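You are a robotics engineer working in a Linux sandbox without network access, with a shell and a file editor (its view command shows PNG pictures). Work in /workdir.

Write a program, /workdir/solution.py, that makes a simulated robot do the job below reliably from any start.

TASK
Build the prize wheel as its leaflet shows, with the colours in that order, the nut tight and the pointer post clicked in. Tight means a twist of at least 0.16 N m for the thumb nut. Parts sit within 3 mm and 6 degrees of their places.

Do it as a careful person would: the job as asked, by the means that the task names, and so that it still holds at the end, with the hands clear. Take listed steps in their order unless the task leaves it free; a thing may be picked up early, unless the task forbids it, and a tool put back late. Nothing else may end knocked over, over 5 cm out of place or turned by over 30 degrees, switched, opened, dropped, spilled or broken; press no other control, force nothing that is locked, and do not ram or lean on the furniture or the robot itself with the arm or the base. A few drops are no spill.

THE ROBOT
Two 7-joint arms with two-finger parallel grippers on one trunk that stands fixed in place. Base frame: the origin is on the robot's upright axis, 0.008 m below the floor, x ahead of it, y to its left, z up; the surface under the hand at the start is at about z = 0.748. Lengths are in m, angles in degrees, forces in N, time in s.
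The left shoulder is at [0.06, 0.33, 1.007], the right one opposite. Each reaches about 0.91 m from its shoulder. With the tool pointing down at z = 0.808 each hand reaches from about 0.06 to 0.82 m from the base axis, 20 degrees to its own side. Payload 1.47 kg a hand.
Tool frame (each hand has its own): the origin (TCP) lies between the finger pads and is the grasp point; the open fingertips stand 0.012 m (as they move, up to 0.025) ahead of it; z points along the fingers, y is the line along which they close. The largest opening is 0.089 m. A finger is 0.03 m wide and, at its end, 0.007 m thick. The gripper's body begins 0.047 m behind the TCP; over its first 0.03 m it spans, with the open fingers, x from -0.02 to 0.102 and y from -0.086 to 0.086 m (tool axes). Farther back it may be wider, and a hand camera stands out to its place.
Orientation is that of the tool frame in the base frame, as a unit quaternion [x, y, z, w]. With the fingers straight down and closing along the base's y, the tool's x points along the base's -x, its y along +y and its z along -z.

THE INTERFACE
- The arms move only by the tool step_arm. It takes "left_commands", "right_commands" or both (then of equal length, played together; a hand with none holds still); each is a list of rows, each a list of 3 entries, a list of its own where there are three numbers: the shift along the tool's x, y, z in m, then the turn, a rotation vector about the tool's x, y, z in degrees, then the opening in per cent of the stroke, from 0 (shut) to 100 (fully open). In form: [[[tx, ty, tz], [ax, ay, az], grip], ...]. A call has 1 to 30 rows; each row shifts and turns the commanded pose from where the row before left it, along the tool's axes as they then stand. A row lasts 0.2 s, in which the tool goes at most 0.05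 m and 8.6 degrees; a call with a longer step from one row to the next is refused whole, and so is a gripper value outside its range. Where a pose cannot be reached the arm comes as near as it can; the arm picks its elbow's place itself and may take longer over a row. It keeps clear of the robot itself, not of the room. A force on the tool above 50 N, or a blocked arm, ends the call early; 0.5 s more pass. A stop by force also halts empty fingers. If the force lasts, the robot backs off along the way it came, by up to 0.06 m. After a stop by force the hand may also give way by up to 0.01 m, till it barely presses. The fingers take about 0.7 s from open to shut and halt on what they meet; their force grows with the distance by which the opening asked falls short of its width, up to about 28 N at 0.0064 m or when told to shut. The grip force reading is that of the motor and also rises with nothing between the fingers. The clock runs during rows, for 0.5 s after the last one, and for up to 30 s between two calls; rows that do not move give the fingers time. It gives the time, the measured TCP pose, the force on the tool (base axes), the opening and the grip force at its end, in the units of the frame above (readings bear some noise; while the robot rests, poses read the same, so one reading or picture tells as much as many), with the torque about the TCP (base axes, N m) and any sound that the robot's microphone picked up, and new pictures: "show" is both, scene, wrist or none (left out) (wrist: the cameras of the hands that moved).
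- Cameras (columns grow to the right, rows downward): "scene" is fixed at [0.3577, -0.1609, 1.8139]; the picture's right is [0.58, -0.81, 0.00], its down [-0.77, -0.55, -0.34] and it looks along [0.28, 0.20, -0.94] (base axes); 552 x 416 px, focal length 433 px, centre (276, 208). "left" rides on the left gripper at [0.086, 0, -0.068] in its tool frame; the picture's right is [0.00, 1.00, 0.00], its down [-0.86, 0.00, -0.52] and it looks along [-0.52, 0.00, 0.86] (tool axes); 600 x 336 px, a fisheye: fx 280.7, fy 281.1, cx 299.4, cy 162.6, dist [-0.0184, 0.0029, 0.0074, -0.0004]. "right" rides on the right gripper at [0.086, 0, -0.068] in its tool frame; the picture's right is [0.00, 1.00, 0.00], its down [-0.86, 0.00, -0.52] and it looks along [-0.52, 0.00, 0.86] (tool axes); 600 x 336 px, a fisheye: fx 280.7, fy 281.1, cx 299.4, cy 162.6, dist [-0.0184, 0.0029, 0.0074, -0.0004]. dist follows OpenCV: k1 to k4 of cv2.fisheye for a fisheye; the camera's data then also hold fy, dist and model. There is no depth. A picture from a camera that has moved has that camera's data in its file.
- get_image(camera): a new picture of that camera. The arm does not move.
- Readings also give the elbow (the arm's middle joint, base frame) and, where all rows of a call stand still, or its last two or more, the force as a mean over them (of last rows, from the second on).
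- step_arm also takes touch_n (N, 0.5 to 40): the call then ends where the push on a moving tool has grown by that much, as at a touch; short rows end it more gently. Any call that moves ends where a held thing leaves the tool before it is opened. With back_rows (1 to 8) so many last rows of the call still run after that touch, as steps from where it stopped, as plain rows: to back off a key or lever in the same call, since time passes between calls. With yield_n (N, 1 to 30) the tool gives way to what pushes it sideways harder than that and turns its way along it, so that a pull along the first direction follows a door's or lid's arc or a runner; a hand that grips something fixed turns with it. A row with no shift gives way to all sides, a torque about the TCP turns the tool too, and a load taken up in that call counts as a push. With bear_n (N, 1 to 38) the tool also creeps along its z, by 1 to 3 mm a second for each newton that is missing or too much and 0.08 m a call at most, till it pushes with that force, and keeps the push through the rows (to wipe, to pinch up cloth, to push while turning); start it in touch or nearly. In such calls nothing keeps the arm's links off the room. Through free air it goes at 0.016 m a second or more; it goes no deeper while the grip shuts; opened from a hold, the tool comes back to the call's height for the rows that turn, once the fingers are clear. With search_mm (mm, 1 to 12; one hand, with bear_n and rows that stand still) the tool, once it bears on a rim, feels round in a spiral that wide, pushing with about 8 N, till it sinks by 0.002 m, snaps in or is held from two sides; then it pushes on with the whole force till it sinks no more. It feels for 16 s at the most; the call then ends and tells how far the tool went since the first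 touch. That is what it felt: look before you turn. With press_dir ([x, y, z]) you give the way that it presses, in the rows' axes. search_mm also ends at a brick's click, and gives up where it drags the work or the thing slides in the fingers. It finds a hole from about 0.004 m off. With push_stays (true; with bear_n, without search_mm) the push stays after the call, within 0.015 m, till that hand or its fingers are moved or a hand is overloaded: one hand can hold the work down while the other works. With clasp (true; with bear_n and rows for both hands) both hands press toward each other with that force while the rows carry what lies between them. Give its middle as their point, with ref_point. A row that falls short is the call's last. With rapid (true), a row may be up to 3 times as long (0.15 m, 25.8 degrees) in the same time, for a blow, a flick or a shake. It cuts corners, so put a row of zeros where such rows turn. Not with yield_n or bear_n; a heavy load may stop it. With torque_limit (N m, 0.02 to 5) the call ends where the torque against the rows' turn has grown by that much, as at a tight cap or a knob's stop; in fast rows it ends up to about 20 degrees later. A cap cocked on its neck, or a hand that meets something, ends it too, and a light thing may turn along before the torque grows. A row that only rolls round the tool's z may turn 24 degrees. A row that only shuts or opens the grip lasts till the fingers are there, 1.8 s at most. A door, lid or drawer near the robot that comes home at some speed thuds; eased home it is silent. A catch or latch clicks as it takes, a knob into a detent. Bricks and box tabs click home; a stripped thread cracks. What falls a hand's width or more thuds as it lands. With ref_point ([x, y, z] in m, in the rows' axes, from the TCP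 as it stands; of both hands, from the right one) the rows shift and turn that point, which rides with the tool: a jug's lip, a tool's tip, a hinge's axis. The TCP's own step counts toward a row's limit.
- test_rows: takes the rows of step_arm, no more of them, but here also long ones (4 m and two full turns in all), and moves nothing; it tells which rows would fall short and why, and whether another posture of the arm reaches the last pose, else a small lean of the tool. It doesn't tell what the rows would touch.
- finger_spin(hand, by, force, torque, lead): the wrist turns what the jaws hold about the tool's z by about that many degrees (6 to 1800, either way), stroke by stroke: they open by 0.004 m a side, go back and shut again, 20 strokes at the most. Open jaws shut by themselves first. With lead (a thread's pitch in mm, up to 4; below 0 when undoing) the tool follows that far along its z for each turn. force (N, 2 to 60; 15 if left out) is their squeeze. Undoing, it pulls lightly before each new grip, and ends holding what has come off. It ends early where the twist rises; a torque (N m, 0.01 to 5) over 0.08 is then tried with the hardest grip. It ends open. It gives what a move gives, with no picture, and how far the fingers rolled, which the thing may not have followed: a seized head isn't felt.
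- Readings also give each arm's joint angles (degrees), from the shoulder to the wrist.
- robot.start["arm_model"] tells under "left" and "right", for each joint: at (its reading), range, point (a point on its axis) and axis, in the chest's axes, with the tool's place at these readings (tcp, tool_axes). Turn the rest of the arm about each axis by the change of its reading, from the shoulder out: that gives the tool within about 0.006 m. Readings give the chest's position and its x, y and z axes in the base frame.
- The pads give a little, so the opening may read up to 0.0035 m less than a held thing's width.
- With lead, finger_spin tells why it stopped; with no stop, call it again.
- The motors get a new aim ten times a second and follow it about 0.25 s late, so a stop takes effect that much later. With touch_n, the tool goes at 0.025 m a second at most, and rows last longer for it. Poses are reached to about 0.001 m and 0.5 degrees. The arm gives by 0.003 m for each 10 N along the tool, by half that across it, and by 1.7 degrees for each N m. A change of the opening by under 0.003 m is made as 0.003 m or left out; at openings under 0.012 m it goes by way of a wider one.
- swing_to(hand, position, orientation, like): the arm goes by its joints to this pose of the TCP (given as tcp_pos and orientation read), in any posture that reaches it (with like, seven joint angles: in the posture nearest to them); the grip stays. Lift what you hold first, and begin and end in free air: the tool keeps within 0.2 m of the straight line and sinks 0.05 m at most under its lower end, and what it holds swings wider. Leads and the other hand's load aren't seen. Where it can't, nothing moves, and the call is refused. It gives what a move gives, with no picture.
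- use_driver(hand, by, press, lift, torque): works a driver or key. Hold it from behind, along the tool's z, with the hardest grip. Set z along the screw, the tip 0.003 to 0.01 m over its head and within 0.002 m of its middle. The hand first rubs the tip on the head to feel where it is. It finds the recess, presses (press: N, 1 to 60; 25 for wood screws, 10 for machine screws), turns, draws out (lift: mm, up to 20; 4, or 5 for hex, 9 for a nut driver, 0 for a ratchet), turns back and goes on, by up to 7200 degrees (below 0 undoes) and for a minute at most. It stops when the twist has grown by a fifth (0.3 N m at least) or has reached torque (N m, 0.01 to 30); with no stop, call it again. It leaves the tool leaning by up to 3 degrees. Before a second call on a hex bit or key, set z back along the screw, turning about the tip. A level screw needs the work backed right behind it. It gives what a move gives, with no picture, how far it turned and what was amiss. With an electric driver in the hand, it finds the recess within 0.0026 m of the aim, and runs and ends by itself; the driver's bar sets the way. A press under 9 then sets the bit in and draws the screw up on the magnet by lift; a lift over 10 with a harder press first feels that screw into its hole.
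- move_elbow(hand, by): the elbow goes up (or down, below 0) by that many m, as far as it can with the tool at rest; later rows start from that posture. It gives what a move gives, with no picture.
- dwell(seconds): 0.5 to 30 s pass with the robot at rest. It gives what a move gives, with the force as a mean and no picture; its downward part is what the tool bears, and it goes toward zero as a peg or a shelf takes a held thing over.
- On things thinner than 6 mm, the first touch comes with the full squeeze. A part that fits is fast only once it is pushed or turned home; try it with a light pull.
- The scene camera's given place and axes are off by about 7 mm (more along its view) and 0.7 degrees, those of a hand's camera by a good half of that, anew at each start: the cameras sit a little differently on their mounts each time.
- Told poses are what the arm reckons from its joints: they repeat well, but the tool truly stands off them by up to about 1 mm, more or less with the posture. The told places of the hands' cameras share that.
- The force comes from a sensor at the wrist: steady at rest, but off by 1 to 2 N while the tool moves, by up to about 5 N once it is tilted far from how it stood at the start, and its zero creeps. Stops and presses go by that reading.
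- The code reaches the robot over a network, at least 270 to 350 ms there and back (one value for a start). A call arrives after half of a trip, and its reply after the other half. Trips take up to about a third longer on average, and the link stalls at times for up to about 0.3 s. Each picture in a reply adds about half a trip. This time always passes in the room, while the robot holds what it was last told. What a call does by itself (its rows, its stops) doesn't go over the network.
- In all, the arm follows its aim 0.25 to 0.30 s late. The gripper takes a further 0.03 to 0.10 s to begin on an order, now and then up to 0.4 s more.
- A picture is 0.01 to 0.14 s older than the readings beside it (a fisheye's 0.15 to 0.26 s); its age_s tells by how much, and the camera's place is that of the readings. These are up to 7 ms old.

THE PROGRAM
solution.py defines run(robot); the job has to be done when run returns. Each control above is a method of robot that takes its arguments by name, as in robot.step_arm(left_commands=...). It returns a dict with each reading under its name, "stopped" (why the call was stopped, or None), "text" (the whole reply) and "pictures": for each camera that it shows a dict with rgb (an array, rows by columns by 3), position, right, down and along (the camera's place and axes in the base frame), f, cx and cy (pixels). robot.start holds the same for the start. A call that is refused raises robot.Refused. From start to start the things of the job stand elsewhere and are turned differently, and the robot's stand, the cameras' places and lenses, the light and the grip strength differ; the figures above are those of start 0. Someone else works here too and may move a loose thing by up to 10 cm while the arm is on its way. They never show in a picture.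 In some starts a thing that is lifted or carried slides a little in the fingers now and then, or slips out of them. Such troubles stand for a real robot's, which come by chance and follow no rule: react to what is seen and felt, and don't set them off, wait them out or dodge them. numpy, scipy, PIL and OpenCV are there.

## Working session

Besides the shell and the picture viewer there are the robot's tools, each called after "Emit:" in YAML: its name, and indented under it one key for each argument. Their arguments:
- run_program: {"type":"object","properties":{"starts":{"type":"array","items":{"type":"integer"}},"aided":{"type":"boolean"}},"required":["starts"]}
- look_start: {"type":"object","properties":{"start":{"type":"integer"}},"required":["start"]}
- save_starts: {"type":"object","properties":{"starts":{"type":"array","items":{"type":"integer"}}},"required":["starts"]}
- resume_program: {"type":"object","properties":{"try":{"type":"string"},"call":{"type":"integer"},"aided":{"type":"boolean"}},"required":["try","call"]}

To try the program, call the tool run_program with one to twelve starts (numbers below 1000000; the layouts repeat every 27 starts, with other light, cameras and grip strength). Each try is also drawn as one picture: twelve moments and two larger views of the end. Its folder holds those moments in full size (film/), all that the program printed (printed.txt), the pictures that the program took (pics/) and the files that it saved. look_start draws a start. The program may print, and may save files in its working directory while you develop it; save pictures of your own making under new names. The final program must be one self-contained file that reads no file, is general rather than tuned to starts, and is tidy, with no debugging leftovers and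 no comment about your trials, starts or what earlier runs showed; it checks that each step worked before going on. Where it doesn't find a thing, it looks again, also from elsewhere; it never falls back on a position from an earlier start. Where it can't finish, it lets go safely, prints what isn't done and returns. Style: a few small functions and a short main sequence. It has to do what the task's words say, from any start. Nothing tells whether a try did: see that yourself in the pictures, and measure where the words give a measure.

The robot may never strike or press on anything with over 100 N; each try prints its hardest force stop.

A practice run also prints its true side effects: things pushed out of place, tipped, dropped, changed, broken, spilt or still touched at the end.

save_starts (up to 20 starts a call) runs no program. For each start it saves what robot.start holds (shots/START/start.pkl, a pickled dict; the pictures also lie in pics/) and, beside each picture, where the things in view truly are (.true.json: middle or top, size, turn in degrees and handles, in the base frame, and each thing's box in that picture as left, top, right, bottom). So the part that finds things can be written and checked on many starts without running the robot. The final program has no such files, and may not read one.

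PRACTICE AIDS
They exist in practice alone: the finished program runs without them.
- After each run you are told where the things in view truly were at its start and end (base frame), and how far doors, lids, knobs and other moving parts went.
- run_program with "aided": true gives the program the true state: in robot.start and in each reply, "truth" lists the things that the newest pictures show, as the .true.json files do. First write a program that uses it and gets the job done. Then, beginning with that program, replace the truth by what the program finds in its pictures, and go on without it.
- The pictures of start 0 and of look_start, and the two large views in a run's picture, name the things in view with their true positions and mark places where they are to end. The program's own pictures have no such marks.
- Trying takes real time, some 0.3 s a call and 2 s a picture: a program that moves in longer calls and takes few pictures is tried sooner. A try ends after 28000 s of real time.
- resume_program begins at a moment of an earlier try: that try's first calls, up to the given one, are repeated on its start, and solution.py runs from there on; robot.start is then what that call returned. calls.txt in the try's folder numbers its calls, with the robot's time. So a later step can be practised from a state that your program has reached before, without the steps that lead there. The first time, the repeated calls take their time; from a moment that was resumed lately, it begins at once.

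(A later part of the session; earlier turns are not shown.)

```bash
cd /workdir && cat src/d_arm.py src/e_bench.py
```

```text
# ---------------------------------------------------------------- the arms

FULL_OPENING = 88.8
UPPER_ARM, FOREARM, WRIST_OFFSET, HAND_LENGTH = 297.7, 351.2, 76, 247
HAND_BODY = np.vstack([lattice((50, 68, 86, 104), (-20, 0, 20), (-47, -75, -102))]
                      + [level(ring(40, 12) * (0.8 if z > -100 else 1, 1.1), z) for z in range(-75, -300, -35)])


def finger_points(opening):
    tip = fingertip(opening)
    sections = [(15, 7 + back / 5, tip - back) for back in (0, 8, 15, 22, 30)]
    sections += [(15, 0, tip), (17, 22, tip - 45), (20, 42, -47), (20, 42, -77)]
    return np.vstack([lattice((-half, 0, half), (-opening / 2 - out, opening / 2 + out), [z]) for half, out, z in sections])


class Arm:
    def __init__(self, robot, hand):
        self.robot, self.hand, self.side = robot, hand, 1 if hand == 'left' else -1
        self.shoulder = np.add(robot.start['chest position'], robot.start['arm_model'][hand]['point'][0]) * 1000
        self.mount, self.bias, self.table_tone = np.zeros(6), np.zeros(3), 0
        self.grip, self.load, self.hold = FULL_OPENING, None, None
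        self.read(robot.start)

    def read(self, reply, aim=None):
        """Takes in a reply. Rows count from the aim, which is the measured pose unless a plain move ran to its end."""
        turn = Rotation.from_quat(reply[self.hand + '_orientation']).as_rotvec(degrees=True)
        self.pose = frame(np.multiply(reply[self.hand + '_tcp_pos'], 1000) + self.bias, turn)
        self.aim = self.pose if aim is None or reply['stopped'] else aim
        self.opening, self.joints = reply[self.hand + '_grip_width'] * 1000, np.array(reply[self.hand + '_joint angles'])
        if self.load:
            self.load.pose = self.pose @ self.hold
            if self.opening < min(width for _, width, _, _ in self.load.shape.grips) / 2:
                name, self.load = self.load.name, None
                raise Trouble(f'the {name} slipped out')
        return reply

    def call(self, control, aim=None, **arguments):
        try:
            return self.read(control(**arguments), aim)
        except self.robot.Refused as refusal:
            raise Trouble(f'the {self.hand} arm refused: {refusal}') from None

    def posture(self, pose):
        """The joint angles with the elbow up for this pose, the wrist's place and the reach that is to spare."""
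        along, camera_side = pose[:3, 2], pose[:3, 0]
        flange = pose[:3, 3] - HAND_LENGTH * along - self.shoulder
        out = unit(flange * (1, 1, 0))
        offset = unit(out - along * (out @ along))
        wrist = flange - WRIST_OFFSET * offset
        span = np.clip(norm(wrist), 60, UPPER_ARM + FOREARM - 1)
        elbow = 22.9 + np.degrees(np.arccos((span ** 2 - UPPER_ARM ** 2 - FOREARM ** 2) / (2 * UPPER_ARM * FOREARM)))
        lift = 10.2 + np.degrees(np.arccos((span ** 2 + UPPER_ARM ** 2 - FOREARM ** 2) / (2 * span * UPPER_ARM)))
        lean = bearing_of((wrist[2], wrist @ out)) - lift
        pitch = 180 - bearing_of((-along[2], along @ out)) - lean - elbow
        roll = bearing_of((offset @ camera_side, np.cross(camera_side, offset) @ along))
        joints = [-self.side * bearing_of(out), lean, 0, elbow, 0, pitch, self.side * roll]
        return joints, wrist + self.shoulder, min(UPPER_ARM + FOREARM - norm(wrist), norm(wrist) - 175)

    def azimuth(self, place):
        return bearing_of(place[:2] - self.shoulder[:2])

    def sideways(self, pose):
        """The sine of the tool's lean out of the arm's plane."""
        return pose[:3, 2] @ flat(yaw=self.azimuth(pose[:3, 3]))[:3, 1]

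    def body(self, pose, opening):
        """Points on the hand and the wrist at this pose."""
        wrist = self.posture(pose)[1]
        housing = lattice((-50, 0, 50), self.side * np.array([-50, 10, 70, 125]), (-48, 48))
        return np.vstack([apply(pose, finger_points(opening)), apply(pose, HAND_BODY), apply(flat(*wrist, self.azimuth(wrist)), housing)])

    def swing(self, pose):
        """Goes by the joints. An elbow that has swung out comes back up little by little, or the hand would dip on the way."""
        swung = wrap(self.joints - self.posture(self.pose)[0])
        amount = max(abs(swung[2]), abs(swung[4]), 20)
        like = self.posture(pose)[0] + swung * min(amount - 20, 45) / amount
        self.call(self.robot.swing_to, pose, hand=self.hand, like=like.clip(-174, 174).tolist(),
                  position=((pose[:3, 3] - self.bias) / 1000).tolist(), orientation=Rotation.from_matrix(pose[:3, :3]).as_quat().tolist())
        if norm(between(self.pose, pose)[0]) > 8:
            raise Trouble(f'the {self.hand} arm was held up')

    def follow(self, poses, **options):
        """Moves through the poses, one row each."""
        steps = [between(start, end) for start, end in zip([self.aim, *poses], poses)]
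        rows = [[(shift / 1000).tolist(), turn.tolist(), 100 * min(self.grip / FULL_OPENING, 1)] for shift, turn in steps]
        return self.call(self.robot.step_arm, None if 'bear_n' in options else poses[-1], **{self.hand + '_commands': rows}, **options)

    def line(self, goal, step=15, **options):
        shift, turn = between(self.aim, goal)
        count = int(np.clip(max(norm(shift) / step, norm(turn) / 5) + 1, 1, 30))
        return self.follow([self.aim @ frame(shift * share, turn * share) for share in np.linspace(0, 1, count + 1)[1:]], **options)

    def touches(self, goal, step=2, force=3):
        """Moves toward the goal and tells whether it met something on the way."""
        return bool(self.line(goal, step, touch_n=force)['stopped'])

    def press(self, force, **options):
        return self.follow([self.aim] * 10, bear_n=force, press_dir=(-self.aim[2, :3]).tolist(), **options)

    def clicks(self, force):
        """Presses down, giving way sideways, and tells whether a click was heard. The swing takes the push off again."""
        text = self.press(force, yield_n=1.5)['text']
        self.swing(self.pose)
        return 'snap' in text or 'click' in text

    def spin(self, angle, **options):
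        """Spins a nut along its thread. Gives how far the fingers rolled and why they stopped."""
        rolled, stopped, way = 0, None, 1 if angle > 0 else -1
        for _ in range(6):
            if not stopped and rolled < abs(angle):
                reply = self.call(self.robot.finger_spin, hand=self.hand, by=900 * way, lead=PITCH * way, **options)
                rolled, stopped = rolled + abs(reply['fingers rolled']), reply['stopped']
        self.grip = self.opening
        return rolled, stopped or ''

    def take(self, thing):
        self.load, self.hold = thing, inv(self.pose) @ thing.pose

    def jaws(self, opening):
        self.grip = opening
        self.follow([self.aim])

    def release(self):
        self.load = None
        self.jaws(self.opening + 12)

    def view(self):
        return View(self.follow([self.aim] * 2, show='wrist')['pictures'][self.hand], self)


# ---------------------------------------------------------------- the bench and the ways across it

WEDGE_COLOURS = ('red', 'yellow', 'green', 'blue')
ROUGH_TOP, HANDY_SPOT = 745, (500, 0)


class Bench:
    """What is known of the work place. Things are listed in the order in which they are best told apart."""

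    def __init__(self, robot):
        self.arms = [Arm(robot, 'right'), Arm(robot, 'left')]
        self.top, self.axes, self.half_width, self.clutter, self.snags = ROUGH_TOP, flat(), 500, None, []
        self.foot, self.disc = Thing('foot', FOOT, 'black'), Thing('disc', DISC, 'white')
        self.leaflet, self.holder = Thing('leaflet', LEAFLET, 'paper'), Thing('holder', HOLDER, 'wood')
        self.wedges = [Thing(colour + ' wedge', WEDGE, colour) for colour in WEDGE_COLOURS * 2]
        self.cover, self.pointer = Thing('cover', COVER, 'brass'), Thing('pointer', POINTER, 'red')
        self.bearing, self.nut = Thing('bearing', BEARING, 'steel'), Thing('nut', NUT, 'black')
        self.post = Thing('post', POST, 'steel')
        self.things = [self.foot, self.disc, self.leaflet, *self.wedges, self.cover, self.holder, self.post,
                       self.pointer, self.bearing, self.nut]
        self.built = [self.foot]

    def others(self, *things):
        return [thing for thing in self.things if thing.pose is not None and thing not in things]

    def wheel(self):
        return [thing for thing in self.built if thing in (self.disc, *self.wedges, self.cover)]

    def stand(self):
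        return [thing for thing in self.built if thing not in self.wheel()]

    def astray(self, thing):
        """Whether it lies or leans on something else."""
        return thing.shape is not POST and not np.allclose(thing.pose[2], (0, 0, 1, self.top), atol=0.01)

    def beyond(self, points):
        """How far the points lie over a neighbour's place."""
        return abs(apply(inv(self.axes), points)[..., 1]) - self.half_width

    def room(self, points, *ignored, limit=40):
        """How far each point is from the nearest thing."""
        room = np.full(len(points), float(limit))
        for thing in self.others(*ignored):
            local = apply(inv(thing.pose), points)
            near = (norm(local[:, :2], axis=1) < thing.shape.radius + limit) & (local[:, 2] < thing.shape.height + limit)
            room[near] = np.minimum(room[near], thing.distance(points[near]))
        return room

    def clearance(self, points, *ignored):
        """The least distance of the points from the things and from what the neighbours may have standing there."""
        neighbours = np.maximum(40 - self.beyond(points), points[:, 2] - self.top - 170)
        if self.clutter:
            aside = self.clutter.query(points[:, :2], distance_upper_bound=50)[0]
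            neighbours = np.where(aside > CELL, np.maximum(neighbours, aside), neighbours)
        leaflet = np.inf if self.leaflet.pose is None else self.leaflet.distance(points).min() - 5
        return min(self.room(points, *ignored).min(), leaflet, max(neighbours.min(), neighbours.min() / 2))

    def bare_spots(self, margin, *ignored):
        spots = lattice(np.arange(300, 800, 10), np.arange(-400, 450, 10), [self.top])
        return spots[(self.room(spots, *ignored, limit=margin) >= margin) & (self.beyond(spots) < -margin)]

    def free_spot(self, margin, *ignored):
        """A bare spot that both hands reach with ease."""
        spots = self.bare_spots(margin, *ignored)
        if not len(spots):
            raise Trouble('there is no room on the table')
        return spots[norm(spots[:, :2] - HANDY_SPOT, axis=1).argmin()]


def stance(arm, pose, joints=None):
    """The numbers that tool_pose takes, the yaw counted through as the wrist's roll is."""
    near = arm.azimuth(pose[:3, 3]) + arm.side * (arm.posture(pose)[0] if joints is None else joints)[6]
    yaw = near + wrap(bearing_of(pose[:, 1]) + 90 - near)
    return np.array([*pose[:3, 3], yaw, bearing_of((-pose[2, 2], pose[2, 0])), -np.degrees(np.arcsin(pose[2, 1]))])


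def clear_route(bench, arm, corners):
    """Stops along the corners, raised as little as keeps the hand and its load off everything; None if there are none."""
    def swept(start, end):
        poses = [tool_pose(*place) for place in np.linspace(start, end, 2 + int(max(abs(end - start) / (15, 15, 30, 10, 10, 10))))]
        load = [apply(pose @ arm.hold, arm.load.shape.points) for pose in poses if arm.load]
        return bench.clearance(np.vstack([arm.body(pose, arm.opening) for pose in poses] + load), arm.load)

    stride, turn, margin = (130, 45, 16) if arm.load else (220, 90, 30)
    stops = corners[:1]
    for start, end in zip(corners, corners[1:]):
        legs = np.ceil(max(norm((end - start)[:3]) / stride, *abs(end - start)[3:] * (1, 2, 2) / turn))
        stops += list(np.linspace(start, end, int(legs) + 1)[1:])
    up, lifts = np.eye(6)[2], []
    for start, end in zip(stops, stops[1:]):
        needed = min([margin] + [swept(stop, stop) - 2 for stop in (start, end) if stop is stops[0] or stop is stops[-1]])
        lifts.append(next((lift for lift in (0, 12, 25, 40, 60, 90, 130, 180, 240, 300)
                           if swept(start + lift * up, end + lift * up) >= needed), None))
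    if None in lifts:
        return None
    route = [stop + max(before, after) * up for stop, before, after in zip(stops, [0, *lifts], [*lifts, 0])]
    route = route[0 if lifts[0] else 1:] + (stops[-1:] if lifts[-1] else [])
    return route if all(arm.posture(tool_pose(*stop))[2] > 1 for stop in route) else None


def travel(bench, arm, goal):
    """Goes to a pose by the shortest clear way, drawing back toward the robot first or last if need be."""
    start, end, back = stance(arm, arm.pose, arm.joints), stance(arm, goal), -np.eye(6)[0]
    if max(abs(end - start)) < 3:
        return
    routes = []
    for first, last in sorted(lattice((0, 90, 200), (0, 90, 200)), key=sum):
        if not routes or min(routes)[0] > norm((end - start)[:3]) + 100:
            route = clear_route(bench, arm, [start, start + first * back, end + last * back, end])
            if route:
                routes.append((norm(np.diff([start, *route], axis=0)[:, :3], axis=1).sum(), len(routes), route))
    if not routes:
        raise Trouble(f'the {arm.hand} arm has no clear way')
    route = min(routes)[2]
    for start, end in zip([start, *route], route):
        parts = 1 + int(abs(arm.sideways(tool_pose(*end)) - arm.sideways(arm.pose)) / 0.18)
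        for stop in np.linspace(start, end, parts + 1)[1:]:
            arm.swing(tool_pose(*stop))


def park(bench, arm):
    travel(bench, arm, tool_pose(360, 500 * arm.side, bench.top + 330, 30 * arm.side, 0))


def park_both(bench):
    for arm in bench.arms:
        park(bench, arm)


def go(bench, arm, goal):
    for other in bench.arms:
        if other is not arm:
            park(bench, other)
    travel(bench, arm, goal)


def look(bench, arm, pose=None):
    """A view from that pose, with its colours taken against the bare table's."""
    if pose is not None:
        go(bench, arm, pose)
    view = arm.view()
    table = view.tones(bench.bare_spots(15))
    if len(table) > 20:
        arm.table_tone = np.median(table, 0)
    view.tone -= arm.table_tone
    return view


def look_down(bench, place, aside=0):
    """A wide view of a place from above, by the nearer hand."""
    arm = bench.arms[int(place[1, 3] > 0)]
    arm.grip = FULL_OPENING
    out = place[:2, 3] - arm.shoulder[:2]
    facing = flat(*arm.shoulder[:2], bench.top, bearing_of(out))
    return look(bench, arm, facing @ tool_pose(np.clip(norm(out) - 30, 340, 660), aside, 200, 0, 22))


# ---------------------------------------------------------------- getting to know the bench

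def overview(bench, aside):
    """Views of the whole table: three by the left hand, then three by the right."""
    return [look(bench, arm, tool_pose(x, aside * arm.side, bench.top + 335, 0, tilt))
            for arm in bench.arms[::-1] for x, tilt in ((460, 10), (580, 22), (680, 35))]


def whole_plan(bench, views):
    return Plan(views, (620, 40, bench.top), (420, 620))


def plan_round(bench, views, thing, margin):
    return Plan(views, (*thing.pose[:2, 3], bench.top), (thing.shape.radius + margin,) * 2)


def find_borders(bench, views):
    """The work place is the widest stretch of the table's colour; its sides run where that stretch is narrowest.

    Beyond them, whatever no view shows as bare table counts as a neighbour's clutter.
    """
    plans = [whole_plan(bench, some) for some in (views, *([view] for view in views))]
    masks = [plans[0].mask('table')] + [plan.mask('table') + plan.mask('shaded table') for plan in plans]
    table, *bare = (cv2.morphologyEx(np.uint8(mask), cv2.MORPH_OPEN, np.ones((7, 7))) for mask in masks)
    _, labels, stats, _ = cv2.connectedComponentsWithStats(table)
    points = plans[0].points
    outline = cv2.convexHull(np.float32(points[labels == 1 + stats[1:, cv2.CC_STAT_AREA].argmax(), :2]))[:, 0]
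    axes = min((flat(yaw=yaw) for yaw in np.arange(-20, 20, 0.25)), key=lambda axes: np.ptp(outline @ axes[:2, 1]))
    across = outline @ axes[:2, 1]
    bench.axes, bench.half_width = axes @ flat(y=(across.max() + across.min()) / 2), np.ptp(across) / 2
    bench.clutter = KDTree(points[~np.any(bare, 0) & (bench.beyond(points) > 40), :2])


def possible_places(bench, thing, plan):
    """Where in the plan a thing may be: in the work place, not inside other things, and not where one of its colour shows."""
    places = plan.points.reshape(-1, 3)
    unlike = [other for other in bench.things if other.colour not in (thing.colour, bench.leaflet.colour)]
    possible = bench.room(places + (0, 0, 2), thing, limit=5) >= (5 if plan.middle[2] < bench.top + 3 else 0)
    for height in (2, 34):
        possible &= bench.room(level(places[:, :2], bench.top + height), thing, *unlike) > 10
    aside, ahead = (-150, 550) if thing is bench.leaflet else (40, 255)
    return (possible & (bench.beyond(places) < aside) & (places[:, 0] > ahead)).reshape(plan.seen.shape)


def guesses(bench, thing, plan):
    """Where the plan suggests that a thing stands: its shape, its pose and how far off that may be."""
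    possible = possible_places(bench, thing, plan)
    if thing is bench.leaflet:
        return [(LEAFLET, plan.best_place(LEAFLET_HEM, thing.colour, possible, range(-24, 25, 2))[1], (10, 25, 0, 0, 0, 3))]
    score, pose = plan.best_place(thing.upright, thing.colour, possible)
    return [(thing.upright, pose, (6, 6, 0, 0, 0, thing.upright.twist))] if score > 0.55 else []


def wild_guesses(bench, thing, plan):
    """The same for a thing that was dropped: it may have any side up, and lie or lean on other things."""
    shapes = [thing.upright, *thing.upright.fallen]
    if thing is bench.post:
        _, shoulders = plan.raised(52).best_place(shapes.pop(0), thing.colour, possible_places(bench, thing, plan))
        yield POST, raised(shoulders, -52), (5, 5, 0, 0, 0, 20)
        yield POST, raised(bench.holder.pose, 4), (3, 3, 0, 0, 0, 0)
        yield POST, bench.foot.pose @ flat(SOCKET_RADIUS, z=10), (3, 3, 0, 0, 0, 0)
    for height in (0, 6, 16, 34):
        layer = plan.raised(height)
        layer.seen &= possible_places(bench, thing, layer)
        for shape in shapes:
            score, pose = layer.best_place(shape, thing.colour, layer.seen)
            for lean in [] if score < 0.4 else [(0, 0), *ring(28, 8)] if height == 16 else [(0, 0)]:
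                leaning = pose @ about(frame(shape.corners[0].mean(0)), (0, 0, 0, *lean, 0))
                yield shape, leaning, (6, 6, *((5, 12, 12) if height else (0, 0, 0)), shape.twist)


def doubt(bench, thing, views):
    """What speaks against the way a dropped thing seems to lie. Only its print tells which side of a wedge is up."""
    face = apply(thing.pose @ thing.shape.stand, lattice(range(-45, 0, 2), (-5, 0, 5), [3]))
    printed = any(len(tones) > 30 and np.median(tones.std(0)) > 0.1 for tones in (view.tones(face) for view in views))
    wrong_side = thing.upright is WEDGE and printed == thing.tipped()
    alone = bench.room(apply(thing.pose, thing.shape.points), thing).min() > 10
    return (0.3 if alone else 0.1) * bench.astray(thing) + 0.05 * thing.tipped() + 0.3 * wrong_side


def find(bench, thing, plan, needed=0.2, dropped=False):
    """Looks for a thing in a plan, and tells whether its edges match those in the views as well as needed."""
    trials = [(needed, thing.shape, thing.pose)]
    twins = [other for other in bench.others(thing) if other.upright is thing.upright]
    for thing.shape, thing.pose, spread in (wild_guesses if dropped else guesses)(bench, thing, plan):
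        match = fit(plan.views, [thing], spread, () if dropped else bench.others())
        if all(apart(thing.pose, twin.pose) > 10 for twin in twins):
            trials.append((match - (dropped and doubt(bench, thing, plan.views)), thing.shape, thing.pose))
    match, thing.shape, thing.pose = max(trials, key=lambda trial: trial[0])
    return match > needed


def seek(bench, thing):
    """Looks for a thing from two sides where it was last; failing that, where it seems to be in a view of the whole table."""
    handled = bool(thing.shape.grips)
    for aside, needed in ((0, 0.35), (240, 0.3), (130, 0.25), (350, 0.2)):
        if aside:
            plan = whole_plan(bench, overview(bench, aside))
            if find(bench, thing, plan, dropped=handled) and not handled:
                return
        if thing.pose is not None:
            plan = plan_round(bench, [look_down(bench, thing.pose, side) for side in (-45, 45)], thing, 200)
            if find(bench, thing, plan, needed, dropped=handled):
                return
    raise Trouble(f'the {thing.name} is nowhere to be seen')


def find_all(bench, views, things):
    """Looks for the things afresh and gives those that it misses. The post is taken to stand in its holder."""
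    find_borders(bench, views)
    plan, missed = whole_plan(bench, views), []
    for thing in things:
        thing.pose = None
    for thing in things:
        if thing is bench.post:
            thing.pose = None if bench.holder in missed else raised(bench.holder.pose, 4)
        elif not find(bench, thing, plan):
            missed.append(thing)
    return missed


def spot_to_feel(bench, views):
    """A spot that both hands reach with ease and where the views show nothing but table."""
    plan = whole_plan(bench, views)
    spots = plan.points.reshape(-1, 3)
    bare = cv2.distanceTransform(cv2.medianBlur(np.uint8(plan.mask('table')), 5), cv2.DIST_L2, 3).ravel() * CELL
    return spots[np.argmax(np.minimum(bare, bench.room(spots, limit=55)) - norm(spots[:, :2] - HANDY_SPOT, axis=1) / 8), :2]


def feel_table(bench, arm, spot):
    """The table's height, by touch."""
    arm.jaws(20)
    above = tool_pose(*spot, bench.top + 25 + fingertip(20), arm.azimuth(spot), 0)
    go(bench, arm, raised(above, 60))
    felt = not arm.touches(above, 5, 6) and arm.touches(raised(above, -58))
    height = arm.pose[2, 3] - fingertip(arm.opening)
    arm.line(raised(above, 60))
    arm.jaws(FULL_OPENING)
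    if not felt:
        raise Trouble('the table was not felt')
    return height


def calibrate(bench, arm, far_views):
    """Finds how the camera sits on the hand from views of the foot from all round. Gives where this hand sees the foot."""
    out = bench.foot.pose[:2, 3] - arm.shoulder[:2]
    x, y = arm.shoulder[:2] + unit(out) * min(norm(out) - 30, 680)
    views = [look(bench, arm, tool_pose(x, y, bench.top + 140, bearing_of(out) + roll, tilt))
             for roll, tilt in ((-130, 0), (-65, 0), (0, 25), (65, 0), (130, 0))]
    if fit(far_views + views, [bench.foot], (10, 10, 0, 0, 0, 5), mount_spread=(6, 6, 15, 1, 1, 1)) < 0.5:
        raise Trouble(f'the views of the {arm.hand} camera do not agree')
    return bench.foot.pose


def survey(bench, aside):
    """Finds the things roughly, then the table's height and the errors of the hands and cameras, and then the things exactly."""
    right, left = bench.arms
    bench.top = ROUGH_TOP
    right.mount[:] = left.mount[:] = left.bias[:] = 0
    views = overview(bench, aside)
    if bench.foot in find_all(bench, views, bench.things):
        seek(bench, bench.foot)
    spot = spot_to_feel(bench, views)
    bench.top = feel_table(bench, right, spot)
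    move(bench.others(), flat(z=bench.top - ROUGH_TOP))
    foot = calibrate(bench, right, views[3:])
    left.bias[2] = bench.top - feel_table(bench, left, spot)
    left.bias[:2] = (foot - calibrate(bench, left, views[:3]))[:2, 3]
    bench.foot.pose = foot
    for thing in find_all(bench, overview(bench, aside), bench.things[1:]):
        seek(bench, thing)
    bench.post.pose = raised(bench.holder.pose, 4)
    if norm(left.bias) > 6 or bench.room(level([spot], bench.top))[0] < 25:
        raise Trouble('something was moved while the hands measured')


def colours_round(view, middle, radii):
    """The colours of a wheel's eight fields, anticlockwise from its x axis; None unless each clearly comes twice."""
    colours = []
    for field in range(8):
        turns = 45 * field + np.arange(-10, 11, 5)
        points = np.array([(middle @ flat(yaw=turn) @ flat(radius))[:3, 3] for radius in radii for turn in turns])
        tones = view.tones(points)
        colours += [colour for colour in WEDGE_COLOURS if has_colour(tones, colour).sum() > 0.5 * len(points)]
    return colours if sorted(colours) == sorted(WEDGE_COLOURS * 2) else None


def read_leaflet(bench):
    """The colours in the leaflet's view from above, anticlockwise from the pointer."""
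    arm = bench.arms[0]
    for back, aside in ((170, -126), (200, -170), (190, -70)):
        view = look(bench, arm, bench.leaflet.pose @ tool_pose(-back, aside, 160, 0, 40))
        drawing = bench.leaflet.pose @ flat(-96) @ frame(turn=(0, -63.2, 0)) @ flat(44, -126)
        colours = colours_round(view, drawing, (13, 16, 19, 22, 25))
        if colours:
            return colours
    raise Trouble('the leaflet could not be read')


def get_ready(bench):
    """Surveys the bench and reads the leaflet, starting over from other viewpoints if anything fails to add up."""
    for aside in (240, 210, 270, 240):
        try:
            survey(bench, aside)
            return read_leaflet(bench)
        except Trouble as trouble:
            print('Mishap:', trouble)
    raise Trouble('the work place could not be made out')
```

```bash
cd /workdir && cat src/f_job.py
```

```text
# ---------------------------------------------------------------- taking hold

Grasp = namedtuple('Grasp', 'cost arm tool width goal')
TILTS = (0, 10, 20, 30, 40, 50, -10)


def tool_on(turn, tilt, width, floor):
    """The tool in a part's own frame, with the part's axis on the pads and the lowest finger corner at floor."""
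    aside = np.clip(tilt / 2.5, -8, 8)
    height = floor + (15 - abs(aside)) * abs(np.sin(np.radians(tilt))) + 6 * np.cos(np.radians(tilt))
    return tool_pose(0, 0, height, turn, tilt) @ frame((aside, 0, 6 - fingertip(width)))


def stand_off(pose, height=60):
    """Where the hand waits and looks, before and after it is at that pose."""
    return raised(pose, height) @ frame((0, 0, -25))


def strain(arm, pose):
    """What speaks against a pose: a stretched arm, a wrist rolled far, a tool that leans far out of the arm's plane."""
    joints, _, spare = arm.posture(pose)
    roll, spare = abs(joints[6]), min(spare, arm.posture(stand_off(pose))[2] + 2)
    sideways = abs(arm.sideways(pose))
    if spare < 4 or roll > 160:
        return np.inf
    return max(25 - spare, 0) / 2 + roll / 100 + max(roll - 125, 0) / 5 + 60 * max(sideways - 0.35, 0) + max(-joints[5], 0) / 6


def gape(bench, thing):
    """How much wider than a thing the fingers open to take it."""
    return 7 if thing.tipped() else 22 if bench.astray(thing) else 14


def crowding(bench, arm, pose, opening, thing):
    points = arm.body(pose, opening)
    clearance = min(bench.clearance(points, thing), apply(pose, HAND_BODY)[:, 2].min() - bench.top - 10)
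    snags = sum(apart(pose, snag) < 30 and norm(between(pose, snag)[1]) < 20 for snag in bench.snags)
    return max(12 - clearance, 0) + 10 * max(3 - clearance, 0) + 15 * snags ** 2


def best_grasp(bench, thing, base, offsets, tilts):
    """The easiest way to take a thing so that the same hand can put it at one of these offsets from the base."""
    options = []
    for arm in bench.arms:
        for turn, width, floor, drawback in thing.shape.grips:
            for tilt in tilts:
                tool = tool_on(turn, tilt, width, floor)
                cost = strain(arm, thing.pose @ tool) + abs(tilt) * (0.4 if tilt > 0 else 0.8)
                cost += drawback + apart(arm.pose, thing.pose) / 200
                if cost < np.inf:
                    options += [Grasp(cost + strain(arm, base @ offset @ tool) + abs(wrap(yaw_of(base @ offset) - yaw_of(thing.pose))) / 60,
                                      arm, tool, width, offset) for offset in offsets]
    best = Grasp(np.inf, None, None, None, None)
    for option in sorted(options, key=lambda option: option.cost):
        cost = option.cost
        for pose in (thing.pose, base @ option.goal):
            if cost < best.cost:
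                cost += crowding(bench, option.arm, pose @ option.tool, option.width + gape(bench, thing), thing)
        if cost < best.cost:
            best = option._replace(cost=cost)
    return best


def alike(thing, offset):
    """The offsets at which the thing looks the same as at this one."""
    return [offset @ flat(yaw=yaw) for yaw in range(0, 360, thing.shape.period or 30)]


def relay_grasp(bench, thing, spot):
    """The easiest way to move a thing to a spot. A tipped one gets a quarter turn back, or else is laid ready for that."""
    yaws = range(0, 360, 45)
    if thing.tipped():
        grasp = best_grasp(bench, thing, spot, [thing.shape.resting(flat(yaw=yaw) @ frame(turn=(0, 90, 0))) for yaw in yaws], (-30, 60))
        if grasp.cost < 70:
            return grasp
        yaws = (-30, 0, 30)
    return best_grasp(bench, thing, spot, [flat(yaw=yaw) for yaw in yaws], TILTS)


def locate(bench, thing, grasp):
    """Looks at a thing from close by, or else seeks it. Tells whether it lay about where it was thought to."""
    expected = thing.pose
    go(bench, grasp.arm, stand_off(expected @ grasp.tool, 110 if thing is bench.disc else 60))
    grasp.arm.grip = grasp.width + 50
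    view = look(bench, grasp.arm)
    on_table = not (thing is bench.post or thing.tipped() or bench.astray(thing))
    found = (on_table and find(bench, thing, plan_round(bench, [view], thing, 110))
             or fit([view], [thing], (4, 4, 0, 0, 0, 0), bench.others()) > (0.45 if on_table else 0.2))
    if not found:
        seek(bench, thing)
    seen_turn = yaw_of(thing.pose) - yaw_of(expected)
    least_turn = wrap(seen_turn, thing.shape.period or 1)
    thing.pose = thing.pose @ flat(yaw=least_turn - seen_turn)
    return found and apart(thing.pose, expected) < 10 and abs(least_turn) < 8


def drag_clear(bench, thing):
    """Draws a thing that lies hemmed in on the table toward free room, with the shut fingertips bearing on its top."""
    body, edges = apply(thing.pose, thing.shape.corners[0]), apply(thing.pose, thing.shape.points)
    column = np.vstack([edges, level(edges[:, :2], bench.top + 30)])
    shift = max(level(ring(30, 16), 0), key=lambda shift: sum(np.log(bench.room(column + shift * share, thing).clip(0.2)).sum()
                                                              for share in (0.3, 0.6, 1)))
    spot, places = Thing('spot', SPOT, thing.colour), level((body + body.mean(0))[:, :2] / 2, body[:, 2].max() + 12)
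    spot.pose = frame(max(places, key=lambda place: bench.room(place + lattice([0], [0], range(0, 30, 6))).sum()))
    grasp = best_grasp(bench, spot, spot.pose, [frame(shift)], TILTS)
    if grasp.cost < 150 and body[:, 2].min() < bench.top + 8 and thing.shape is not POST:
        arm, above = grasp.arm, spot.pose @ grasp.tool
        go(bench, arm, raised(above, 50))
        arm.jaws(0)
        if arm.touches(raised(above, bench.top + 3 - spot.pose[2, 3])) and arm.pose[2, 3] < above[2, 3] - 8:
            arm.line(frame(shift) @ arm.aim, 3, bear_n=4, press_dir=(-arm.aim[2, :3]).tolist())
        arm.line(raised(arm.aim, 50))


def take_hold(bench, thing, grasp):
    arm, pose = grasp.arm, thing.pose @ grasp.tool
    leeway = 11 if bench.astray(thing) or thing.tipped() else 3
    arm.grip = grasp.width + gape(bench, thing)
    if arm.touches(raised(pose, thing.shape.height + 5 + leeway), 5, 6) or arm.touches(pose, 4, 5):
        if arm.pose[2, 3] > pose[2, 3] + leeway:
            bench.snags.append(pose)
            arm.line(raised(arm.aim, 50))
            drag_clear(bench, thing)
            raise Trouble(f'the hand met something above the {thing.name}')
        arm.line(raised(arm.aim, 2))
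    arm.jaws(0)
    if abs(arm.opening - grasp.width) > 6.5:
        raise Trouble(f'the fingers missed the {thing.name}')
    if thing.shape in (POST, POINTER):
        thing.pose = thing.pose @ flat(yaw=wrap(bearing_of(arm.pose[:, 1]) - yaw_of(thing.pose), 90))
    arm.take(thing)


def lift(bench, arm, height=SPINDLE_TOP + 15):
    """Lifts the load straight up to a height above the table, and lets go if it is stuck."""
    if arm.touches(raised(arm.aim, max(bench.top + height - arm.load.pose[2, 3], 1)), 4, 7):
        arm.release()
        raise Trouble('a part is stuck')


def lift_off(bench, arm):
    """Lifts the load off the table, drawing it away from under the wheel's rim first."""
    points = apply(raised(arm.load.pose, 5), arm.load.shape.points)
    shifts = lattice(range(-40, 41, 4), range(-40, 41, 4), [0])
    free = norm((points + shifts[:, None] - bench.foot.pose[:3, 3])[..., :2], axis=2).min(1) > DISC.radius + 10
    if bench.disc in bench.built and not free[len(shifts) // 2]:
        shift = max(shifts[free], key=lambda shift: bench.room(points + shift, arm.load, limit=5).min() - norm(shift) / 5)
        arm.line(raised(arm.aim, 5))
        arm.line(frame(shift) @ arm.aim, 4)
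    lift(bench, arm, 30 if arm.load is bench.post else 18)


def set_down(bench, arm, goal):
    thing = arm.load
    travel(bench, arm, raised(goal @ inv(arm.hold), 85 if thing.tipped() else 30))
    arm.touches(raised(goal @ inv(arm.hold), -15), 3)
    arm.release()
    thing.pose = goal
    arm.line(raised(arm.aim, 50))


def fetch(bench, thing, base, offset):
    """Picks a thing up in a grasp that suits its seat; where there is none, it first sets it right at a handier spot."""
    for _ in range(8):
        grasp, spot = best_grasp(bench, thing, base.pose, alike(thing, offset), [0] if thing is bench.nut else TILTS), None
        lies_badly = bench.astray(thing) or thing.tipped()
        if lies_badly or grasp.cost > 35 and thing is not bench.post:
            place = flat(*bench.free_spot(thing.shape.radius + 25, thing))
            relay = relay_grasp(bench, thing, place)
            if lies_badly or relay.cost + 12 < grasp.cost or apart(place, thing.pose) > 100:
                grasp, spot = relay, place
        if grasp.cost > 300:
            raise Trouble(f'the {thing.name} is out of reach')
        if locate(bench, thing, grasp):
            take_hold(bench, thing, grasp)
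            (lift if lies_badly else lift_off)(bench, grasp.arm)
            if spot is None:
                return grasp
            set_down(bench, grasp.arm, spot @ grasp.goal)
            if thing.tipped():
                thing.shape, thing.pose = thing.upright, thing.pose @ thing.shape.stand
                seek(bench, thing)
    raise Trouble(f'the {thing.name} could not be taken')


def let_go(bench):
    """Puts down what a hand still holds and lifts the hands clear."""
    for arm in bench.arms:
        if arm.load:
            lift(bench, arm)
            set_down(bench, arm, flat(*bench.free_spot(arm.load.shape.radius + 25, arm.load), yaw_of(arm.load.pose)))
        elif arm.pose[2, 3] < bench.top + 130:
            arm.release()
            arm.line(raised(arm.aim, 60))
        if arm.opening < FULL_OPENING - 3:
            arm.jaws(FULL_OPENING)


# ---------------------------------------------------------------- keeping track of the work

def track(bench, view, base, shift=3, turn=8):
    """Corrects the place of the wheel or of its stand, whichever the base belongs to, and gives the match."""
    if base is bench.foot:
        return fit([view], bench.stand(), (shift, shift, 0, 0, 0, turn / 2), bench.others())
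    match = fit([view], bench.wheel(), (shift, shift, 0, 0, 0, turn), bench.others())
    move(bench.stand(), flat(*(bench.disc.pose - bench.foot.pose)[:2, 3]))
    return match


def track_base(bench, view, thing, base):
    """Tells whether the base is about where it was. The disc and the pointer hide too much of theirs to tell."""
    return thing in (bench.disc, bench.pointer) or track(bench, view, base) > 0.3


def review(bench):
    """Finds what is built so far anew, in case it was shifted or the wheel was turned. Gives the view."""
    view, foot = look_down(bench, bench.foot.pose), bench.foot.pose
    if bench.disc not in bench.built:
        stayed = fit([view], [bench.foot], (3, 3, 0, 0, 0, 3), bench.others()) > 0.45
        if not stayed and not find(bench, bench.foot, whole_plan(bench, [view])):
            seek(bench, bench.foot)
        move(bench.built[1:], bench.foot.pose @ inv(foot))
        return view
    starts = [(bench.disc.pose @ flat(yaw=turn), abs(turn) / 2000) for turn in range(-135, 181, 45)]
    fit_from(starts, [view], bench.wheel(), (15, 15, 0, 0, 0, 22), bench.others())
    if track(bench, view, bench.disc) < 0.3:
        raise Trouble('the wheel is not where it was')
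    track(bench, view, bench.foot, 0, 20)
    return view


def check_hold(view, grasp):
    """Measures how the part really sits in the fingers; a tall one may have slid down and tipped."""
    thing = grasp.arm.load
    tall, turns = thing.shape in (DISC, POST), thing.shape in (DISC, WEDGE)
    starts = [(raised(thing.pose, -slid), slid / 500) for slid in ((0, 8, 18) if tall else [0])]
    pads = thing.pose @ flat(yaw=bearing_of(grasp.tool[:, 1]) + 90)
    fit_from(starts, [view], [thing], (4, 2, 4 * tall, 0, 4 * tall, 8 * turns), pivot=pads)
    grasp.arm.take(thing)


def in_seat(bench, view, thing, base, offset, needed):
    thing.pose = base.pose @ offset
    match = fit([view], [thing], (4, 4, 0, 0, 0, {45: 22, 360: 8}.get(thing.shape.period, 0)), bench.others())
    shift, turn = between(base.pose @ offset, thing.pose)
    return match > needed and norm(shift) < (2.2 if thing.shape is WEDGE else 4) and (thing.shape.period < 360 or norm(turn) < 5)


def check_seat(bench, arm, thing, base, offset):
    """Lets go, draws the hand back and makes sure that the thing is seen in its seat, from there or from above."""
    if arm.load:
        arm.release()
    arm.line(raised(arm.aim, 30), 8)
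    arm.grip = FULL_OPENING
    arm.line(stand_off(arm.aim, 30), 20)
    view = look(bench, arm)
    track_base(bench, view, thing, base)
    if not in_seat(bench, view, thing, base, offset, 0.2) and not in_seat(bench, review(bench), thing, base, offset, 0.35):
        raise Trouble(f'the {thing.name} is not in its seat')
    bench.built.append(thing)
    if thing is not bench.disc:
        thing.pose = base.pose @ offset
    track_base(bench, view, thing, base)


# ---------------------------------------------------------------- putting together

def bring(bench, grasp, base, entry):
    """Carries the part over its seat, lines it up by eye and gives the tool's pose for the seat."""
    arm = grasp.arm
    view = look(bench, arm, raised(base.pose @ grasp.goal @ inv(arm.hold), entry + 22))
    check_hold(view, grasp)
    if not track_base(bench, view, arm.load, base):
        raise Trouble(f'the {base.name} is not where it was')
    seated = base.pose @ grasp.goal @ inv(arm.hold)
    arm.touches(raised(seated, entry + 9), 6, 5)
    return seated


def slide_on(bench, arm, seated, slack=6):
    """Lowers the part till it bears within slack of its seat, feeling for the hole wherever it catches above that."""
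    for width in (3, 4, 5):
        touched = arm.touches(raised(arm.aim, seated[2, 3] - arm.aim[2, 3] - 4))
        if arm.pose[2, 3] > seated[2, 3] + slack:
            arm.press(4, search_mm=width)
        elif arm.pose[2, 3] > seated[2, 3] + 2:
            arm.press(4)
        if touched and arm.pose[2, 3] < seated[2, 3] + slack:
            return
    raise Trouble(f'the {arm.load.name} does not go on')


def lay_in(bench, arm, seated):
    arm.touches(raised(seated, -1), 1.5, 2)


def screw_on(bench, arm, seated):
    """Starts the nut on its thread in one long turn, then spins it down till it is tight. If it binds early, it comes off again."""
    axis = flat(*arm.load.pose[:3, 3])
    travel(bench, arm, about(axis, (0, 0, 6, 0, 0, arm.azimuth(axis[:3, 3]) + 140 - yaw_of(seated))) @ arm.aim)
    slide_on(bench, arm, raised(seated, THREAD_LENGTH), 2.5)
    for _ in range(2):
        axis = flat(*arm.load.pose[:3, 3])
        arm.follow([about(axis, (0, 0, 0, 0, 0, -turn)) @ arm.aim for turn in range(10, 141, 10)], bear_n=4, torque_limit=TIGHT)
    arm.touches(raised(arm.aim, 8), 0.5)
    if arm.load.pose[2, 3] > axis[2, 3] + 2.5:
        raise Trouble('the nut did not take the thread')
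    arm.release()
    whole = 360 * THREAD_LENGTH / PITCH
    rolled, stopped = arm.spin(2 * whole, torque=TIGHT)
    if 'rose to the torque' not in stopped or rolled < 0.55 * whole:
        arm.spin(-whole)
        arm.jaws(0)
        arm.load = bench.nut
        raise Trouble('the nut does not run down tight')


def click_in(bench, arm, seated):
    """Presses the post home. Where the fingers slide along it instead, they press on the shoulders beside its tenon."""
    slide_on(bench, arm, seated, 12)
    tenon = flat(*arm.load.pose[:3, 3]) @ tool_on(*stance(arm, arm.pose)[3:5], 10, 56)
    if arm.clicks(20) or arm.clicks(32):
        return
    arm.release()
    arm.line(raised(tenon, 8))
    arm.jaws(13)
    arm.touches(raised(tenon, -15))
    clicked = arm.clicks(38) or arm.clicks(38)
    arm.jaws(30)
    if not clicked:
        raise Trouble('the post did not click')


def assemble(bench, thing, base, offset, entry, put=slide_on):
    """Brings a thing to an offset from the base; it first meets its counterpart at entry above that seat.

    After a mishap it tries once more with the same hold, or else starts afresh from wherever the thing lies.
    """
    grasp = None
    for attempt in range(7):
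        try:
            if grasp and grasp.arm.load and (attempt % 2 or thing is bench.post):
                lift(bench, grasp.arm)
            else:
                if attempt:
                    grasp = None
                    let_go(bench)
                    review(bench)
                    seek(bench, thing)
                grasp = fetch(bench, thing, base, offset)
            put(bench, grasp.arm, bring(bench, grasp, base, entry))
            return check_seat(bench, grasp.arm, thing, base, offset)
        except Trouble as trouble:
            print('Mishap:', trouble)
    raise Trouble(f'the {thing.name} could not be put in place')


def lead_by_peg(bench, wedge, path):
    """Takes a wedge of the wheel by its peg and leads it along a path of offsets from its seat."""
    seat, grasp = wedge.pose, best_grasp(bench, wedge, wedge.pose, path[-1:], TILTS)
    if grasp.cost > 100:
        raise Trouble(f'the peg of a {wedge.name} is out of reach')
    go(bench, grasp.arm, stand_off(seat @ path[0] @ grasp.tool))
    take_hold(bench, wedge, grasp._replace(tool=path[0] @ grasp.tool))
    grasp.arm.load = None
    grasp.arm.follow([seat @ offset @ grasp.tool for offset in path[1:]], touch_n=6)


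def turn_wheel(bench, turn):
    arc = [about(flat(-PEG_RADIUS - 1), (0, 0, 0, 0, 0, angle)) for angle in np.linspace(0, turn, 16)]
    lead_by_peg(bench, min(bench.wedges, key=lambda wedge: wedge.pose[0, 3]), arc)
    move(bench.wheel(), about(bench.disc.pose, (0, 0, 0, 0, 0, turn)))


def shift_from_seat(bench, view, wedge):
    """How far a wedge is seen off its seat. One that was pushed outward rides on the disc's rim, tip down."""
    seat = wedge.pose
    fit_from([(seat, 0), (seat @ flat(9) @ ON_THE_RIM, 0.05)], [view], [wedge], (6, 4, 0, 0, 0, 6), bench.others())
    shift, wedge.pose = between(seat, wedge.pose)[0], seat
    return shift * (1, 1, 0)


def true_up(bench):
    """Sees to it that each wedge lies in its field and that the first faces the socket. If so, it gives their colours."""
    for _ in range(6):
        try:
            let_go(bench)
            view = review(bench)
            turn = wrap(yaw_of(bench.foot.pose) - yaw_of(bench.disc.pose))
            wedge, shift = max(((wedge, shift_from_seat(bench, view, wedge)) for wedge in bench.wedges), key=lambda pair: pair[1][0])
            if shift[0] > 2.5:
                lead_by_peg(bench, wedge, [frame(shift * share) @ ON_THE_RIM for share in np.linspace(1, -0.1, 9)])
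            elif abs(turn) > 3:
                turn_wheel(bench, np.clip(turn, -45, 45))
            else:
                return colours_round(view, raised(bench.disc.pose, 11), (35, 42, 49, 70))
        except Trouble as trouble:
            print('Mishap:', trouble)
    let_go(bench)
    return None


def build(bench):
    colours = get_ready(bench)
    assemble(bench, bench.bearing, bench.foot, flat(z=16), SPINDLE_TOP - 16)
    assemble(bench, bench.disc, bench.foot, flat(z=26), SPINDLE_TOP - 26)
    for field, colour in enumerate(colours):
        wedge = min((wedge for wedge in bench.wedges if wedge.colour == colour and wedge not in bench.built),
                    key=lambda wedge: apart(wedge.pose, bench.foot.pose))
        assemble(bench, wedge, bench.disc, flat(yaw=45 * field) @ flat(PEG_RADIUS + 1, z=5), 6, lay_in)
    assemble(bench, bench.cover, bench.disc, flat(z=13), SPINDLE_TOP - 39)
    assemble(bench, bench.nut, bench.disc, flat(z=31.5), SPINDLE_TOP - 57.5, screw_on)
    true_up(bench)
    assemble(bench, bench.post, bench.foot, flat(SOCKET_RADIUS, z=8), 15, click_in)
    assemble(bench, bench.pointer, bench.foot, flat(SOCKET_RADIUS, z=64, yaw=180), 13)
    if true_up(bench) != colours:
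        raise Trouble('the wedges do not lie as in the leaflet')


def run(robot):
    bench = Bench(robot)
    for step in (build, let_go, let_go, park_both):
        try:
            step(bench)
        except Trouble as trouble:
            loose = [thing.name for thing in bench.things if thing not in (*bench.built, bench.leaflet, bench.holder)]
            print(f'Not done: {trouble}. Still loose: {", ".join(loose) or "nothing"}.')
```

```bash
cd /workdir && sed -n 60,150p runs/048_start324013/calls.txt | tr '\n' ';' | cut -c1-3500; echo; ls runs/048_start324013/pics | grep png | tr '\n' ' ' | cut -c1-2000
```

```text
60 148.2 s step_arm;61 150.7 s swing_to;62 153.0 s swing_to;63 154.2 s step_arm;64 155.8 s swing_to;65 157.1 s step_arm;66 158.8 s swing_to;67 160.1 s step_arm;68 161.9 s swing_to;69 163.4 s swing_to;70 165.8 s swing_to;71 167.4 s swing_to;72 168.6 s step_arm;73 170.2 s swing_to;74 172.2 s step_arm;75 173.8 s swing_to;76 175.1 s step_arm;77 201.6 s swing_to;78 203.0 s swing_to;79 204.3 s step_arm;80 206.8 s swing_to;81 208.6 s swing_to;82 210.3 s swing_to;83 212.0 s swing_to;84 214.4 s swing_to;85 216.4 s step_arm;86 220.3 s step_arm;87 222.1 s step_arm;88 223.6 s step_arm;89 224.8 s step_arm;90 226.7 s step_arm;91 228.4 s step_arm;92 230.2 s swing_to;93 232.6 s swing_to;94 235.0 s swing_to;95 236.5 s swing_to;96 238.0 s swing_to;97 240.1 s step_arm;98 242.7 s swing_to;99 244.2 s swing_to;100 246.6 s swing_to;101 249.1 s swing_to;102 250.8 s swing_to;103 252.1 s step_arm;104 254.5 s swing_to;105 255.8 s step_arm;106 260.4 s swing_to;107 261.7 s step_arm;108 265.5 s step_arm;109 267.4 s step_arm;110 268.9 s step_arm;111 270.7 s step_arm;112 272.4 s swing_to;113 274.1 s swing_to;114 276.0 s swing_to;115 277.0 s swing_to;116 278.4 s step_arm;117 280.1 s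 step_arm;118 283.4 s step_arm;119 290.9 s step_arm;120 292.1 s step_arm;121 293.8 s step_arm;122 295.4 s step_arm;123 296.6 s step_arm;124 299.0 s swing_to;125 300.7 s swing_to;126 302.4 s swing_to;127 303.9 s swing_to;128 305.6 s swing_to;129 307.9 s step_arm;130 313.2 s step_arm;131 315.9 s step_arm;132 317.4 s step_arm;133 319.3 s step_arm;134 320.4 s swing_to;135 321.8 s swing_to;136 323.5 s swing_to;137 324.8 s swing_to;138 326.0 s step_arm;139 327.8 s step_arm;140 334.4 s step_arm;141 335.6 s step_arm;142 337.3 s step_arm;143 338.8 s step_arm;144 340.0 s step_arm;145 342.3 s swing_to;146 344.7 s swing_to;147 346.4 s swing_to;148 348.4 s swing_to;149 351.1 s swing_to;150 353.0 s swing_to;

000_left.png 000_right.png 000_scene.png 008_left.png 010_left.png 013_left.png 019_right.png 022_right.png 024_right.png 040_right.png 043_right.png 045_right.png 048_right.png 051_right.png 069_left.png 072_left.png 074_left.png 077_left.png 079_left.png 083_left.png 085_left.png 087_left.png 093_right.png 095_right.png 098_right.png 102_right.png 109_left.png 122_right.png 129_left.png 132_left.png 134_left.png 144_left.png 152_left.png 159_right.png 169_right.png 176_right.png 184_left.png 198_left.png 204_left.png 208_left.png 216_left.png 223_left.png 225_left.png 234_left.png 240_left.png 242_left.png 253_left.png 259_left.png 263_left.png 274_left.png 281_left.png 284_left.png 295_left.png 301_left.png 304_left.png 316_left.png 322_left.png 326_left.png 337_left.png 343_left.png 347_left.png 356_left.png 362_left.png 366_left.png 375_left.png 394_left.png 401_right.png 404_right.png 417_right.png 419_right.png 421_right.png 423_right.png 430_right.png 438_right.png 442_right.png 462_left.png 473_left.png 480_left.png 490_right.png 
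```

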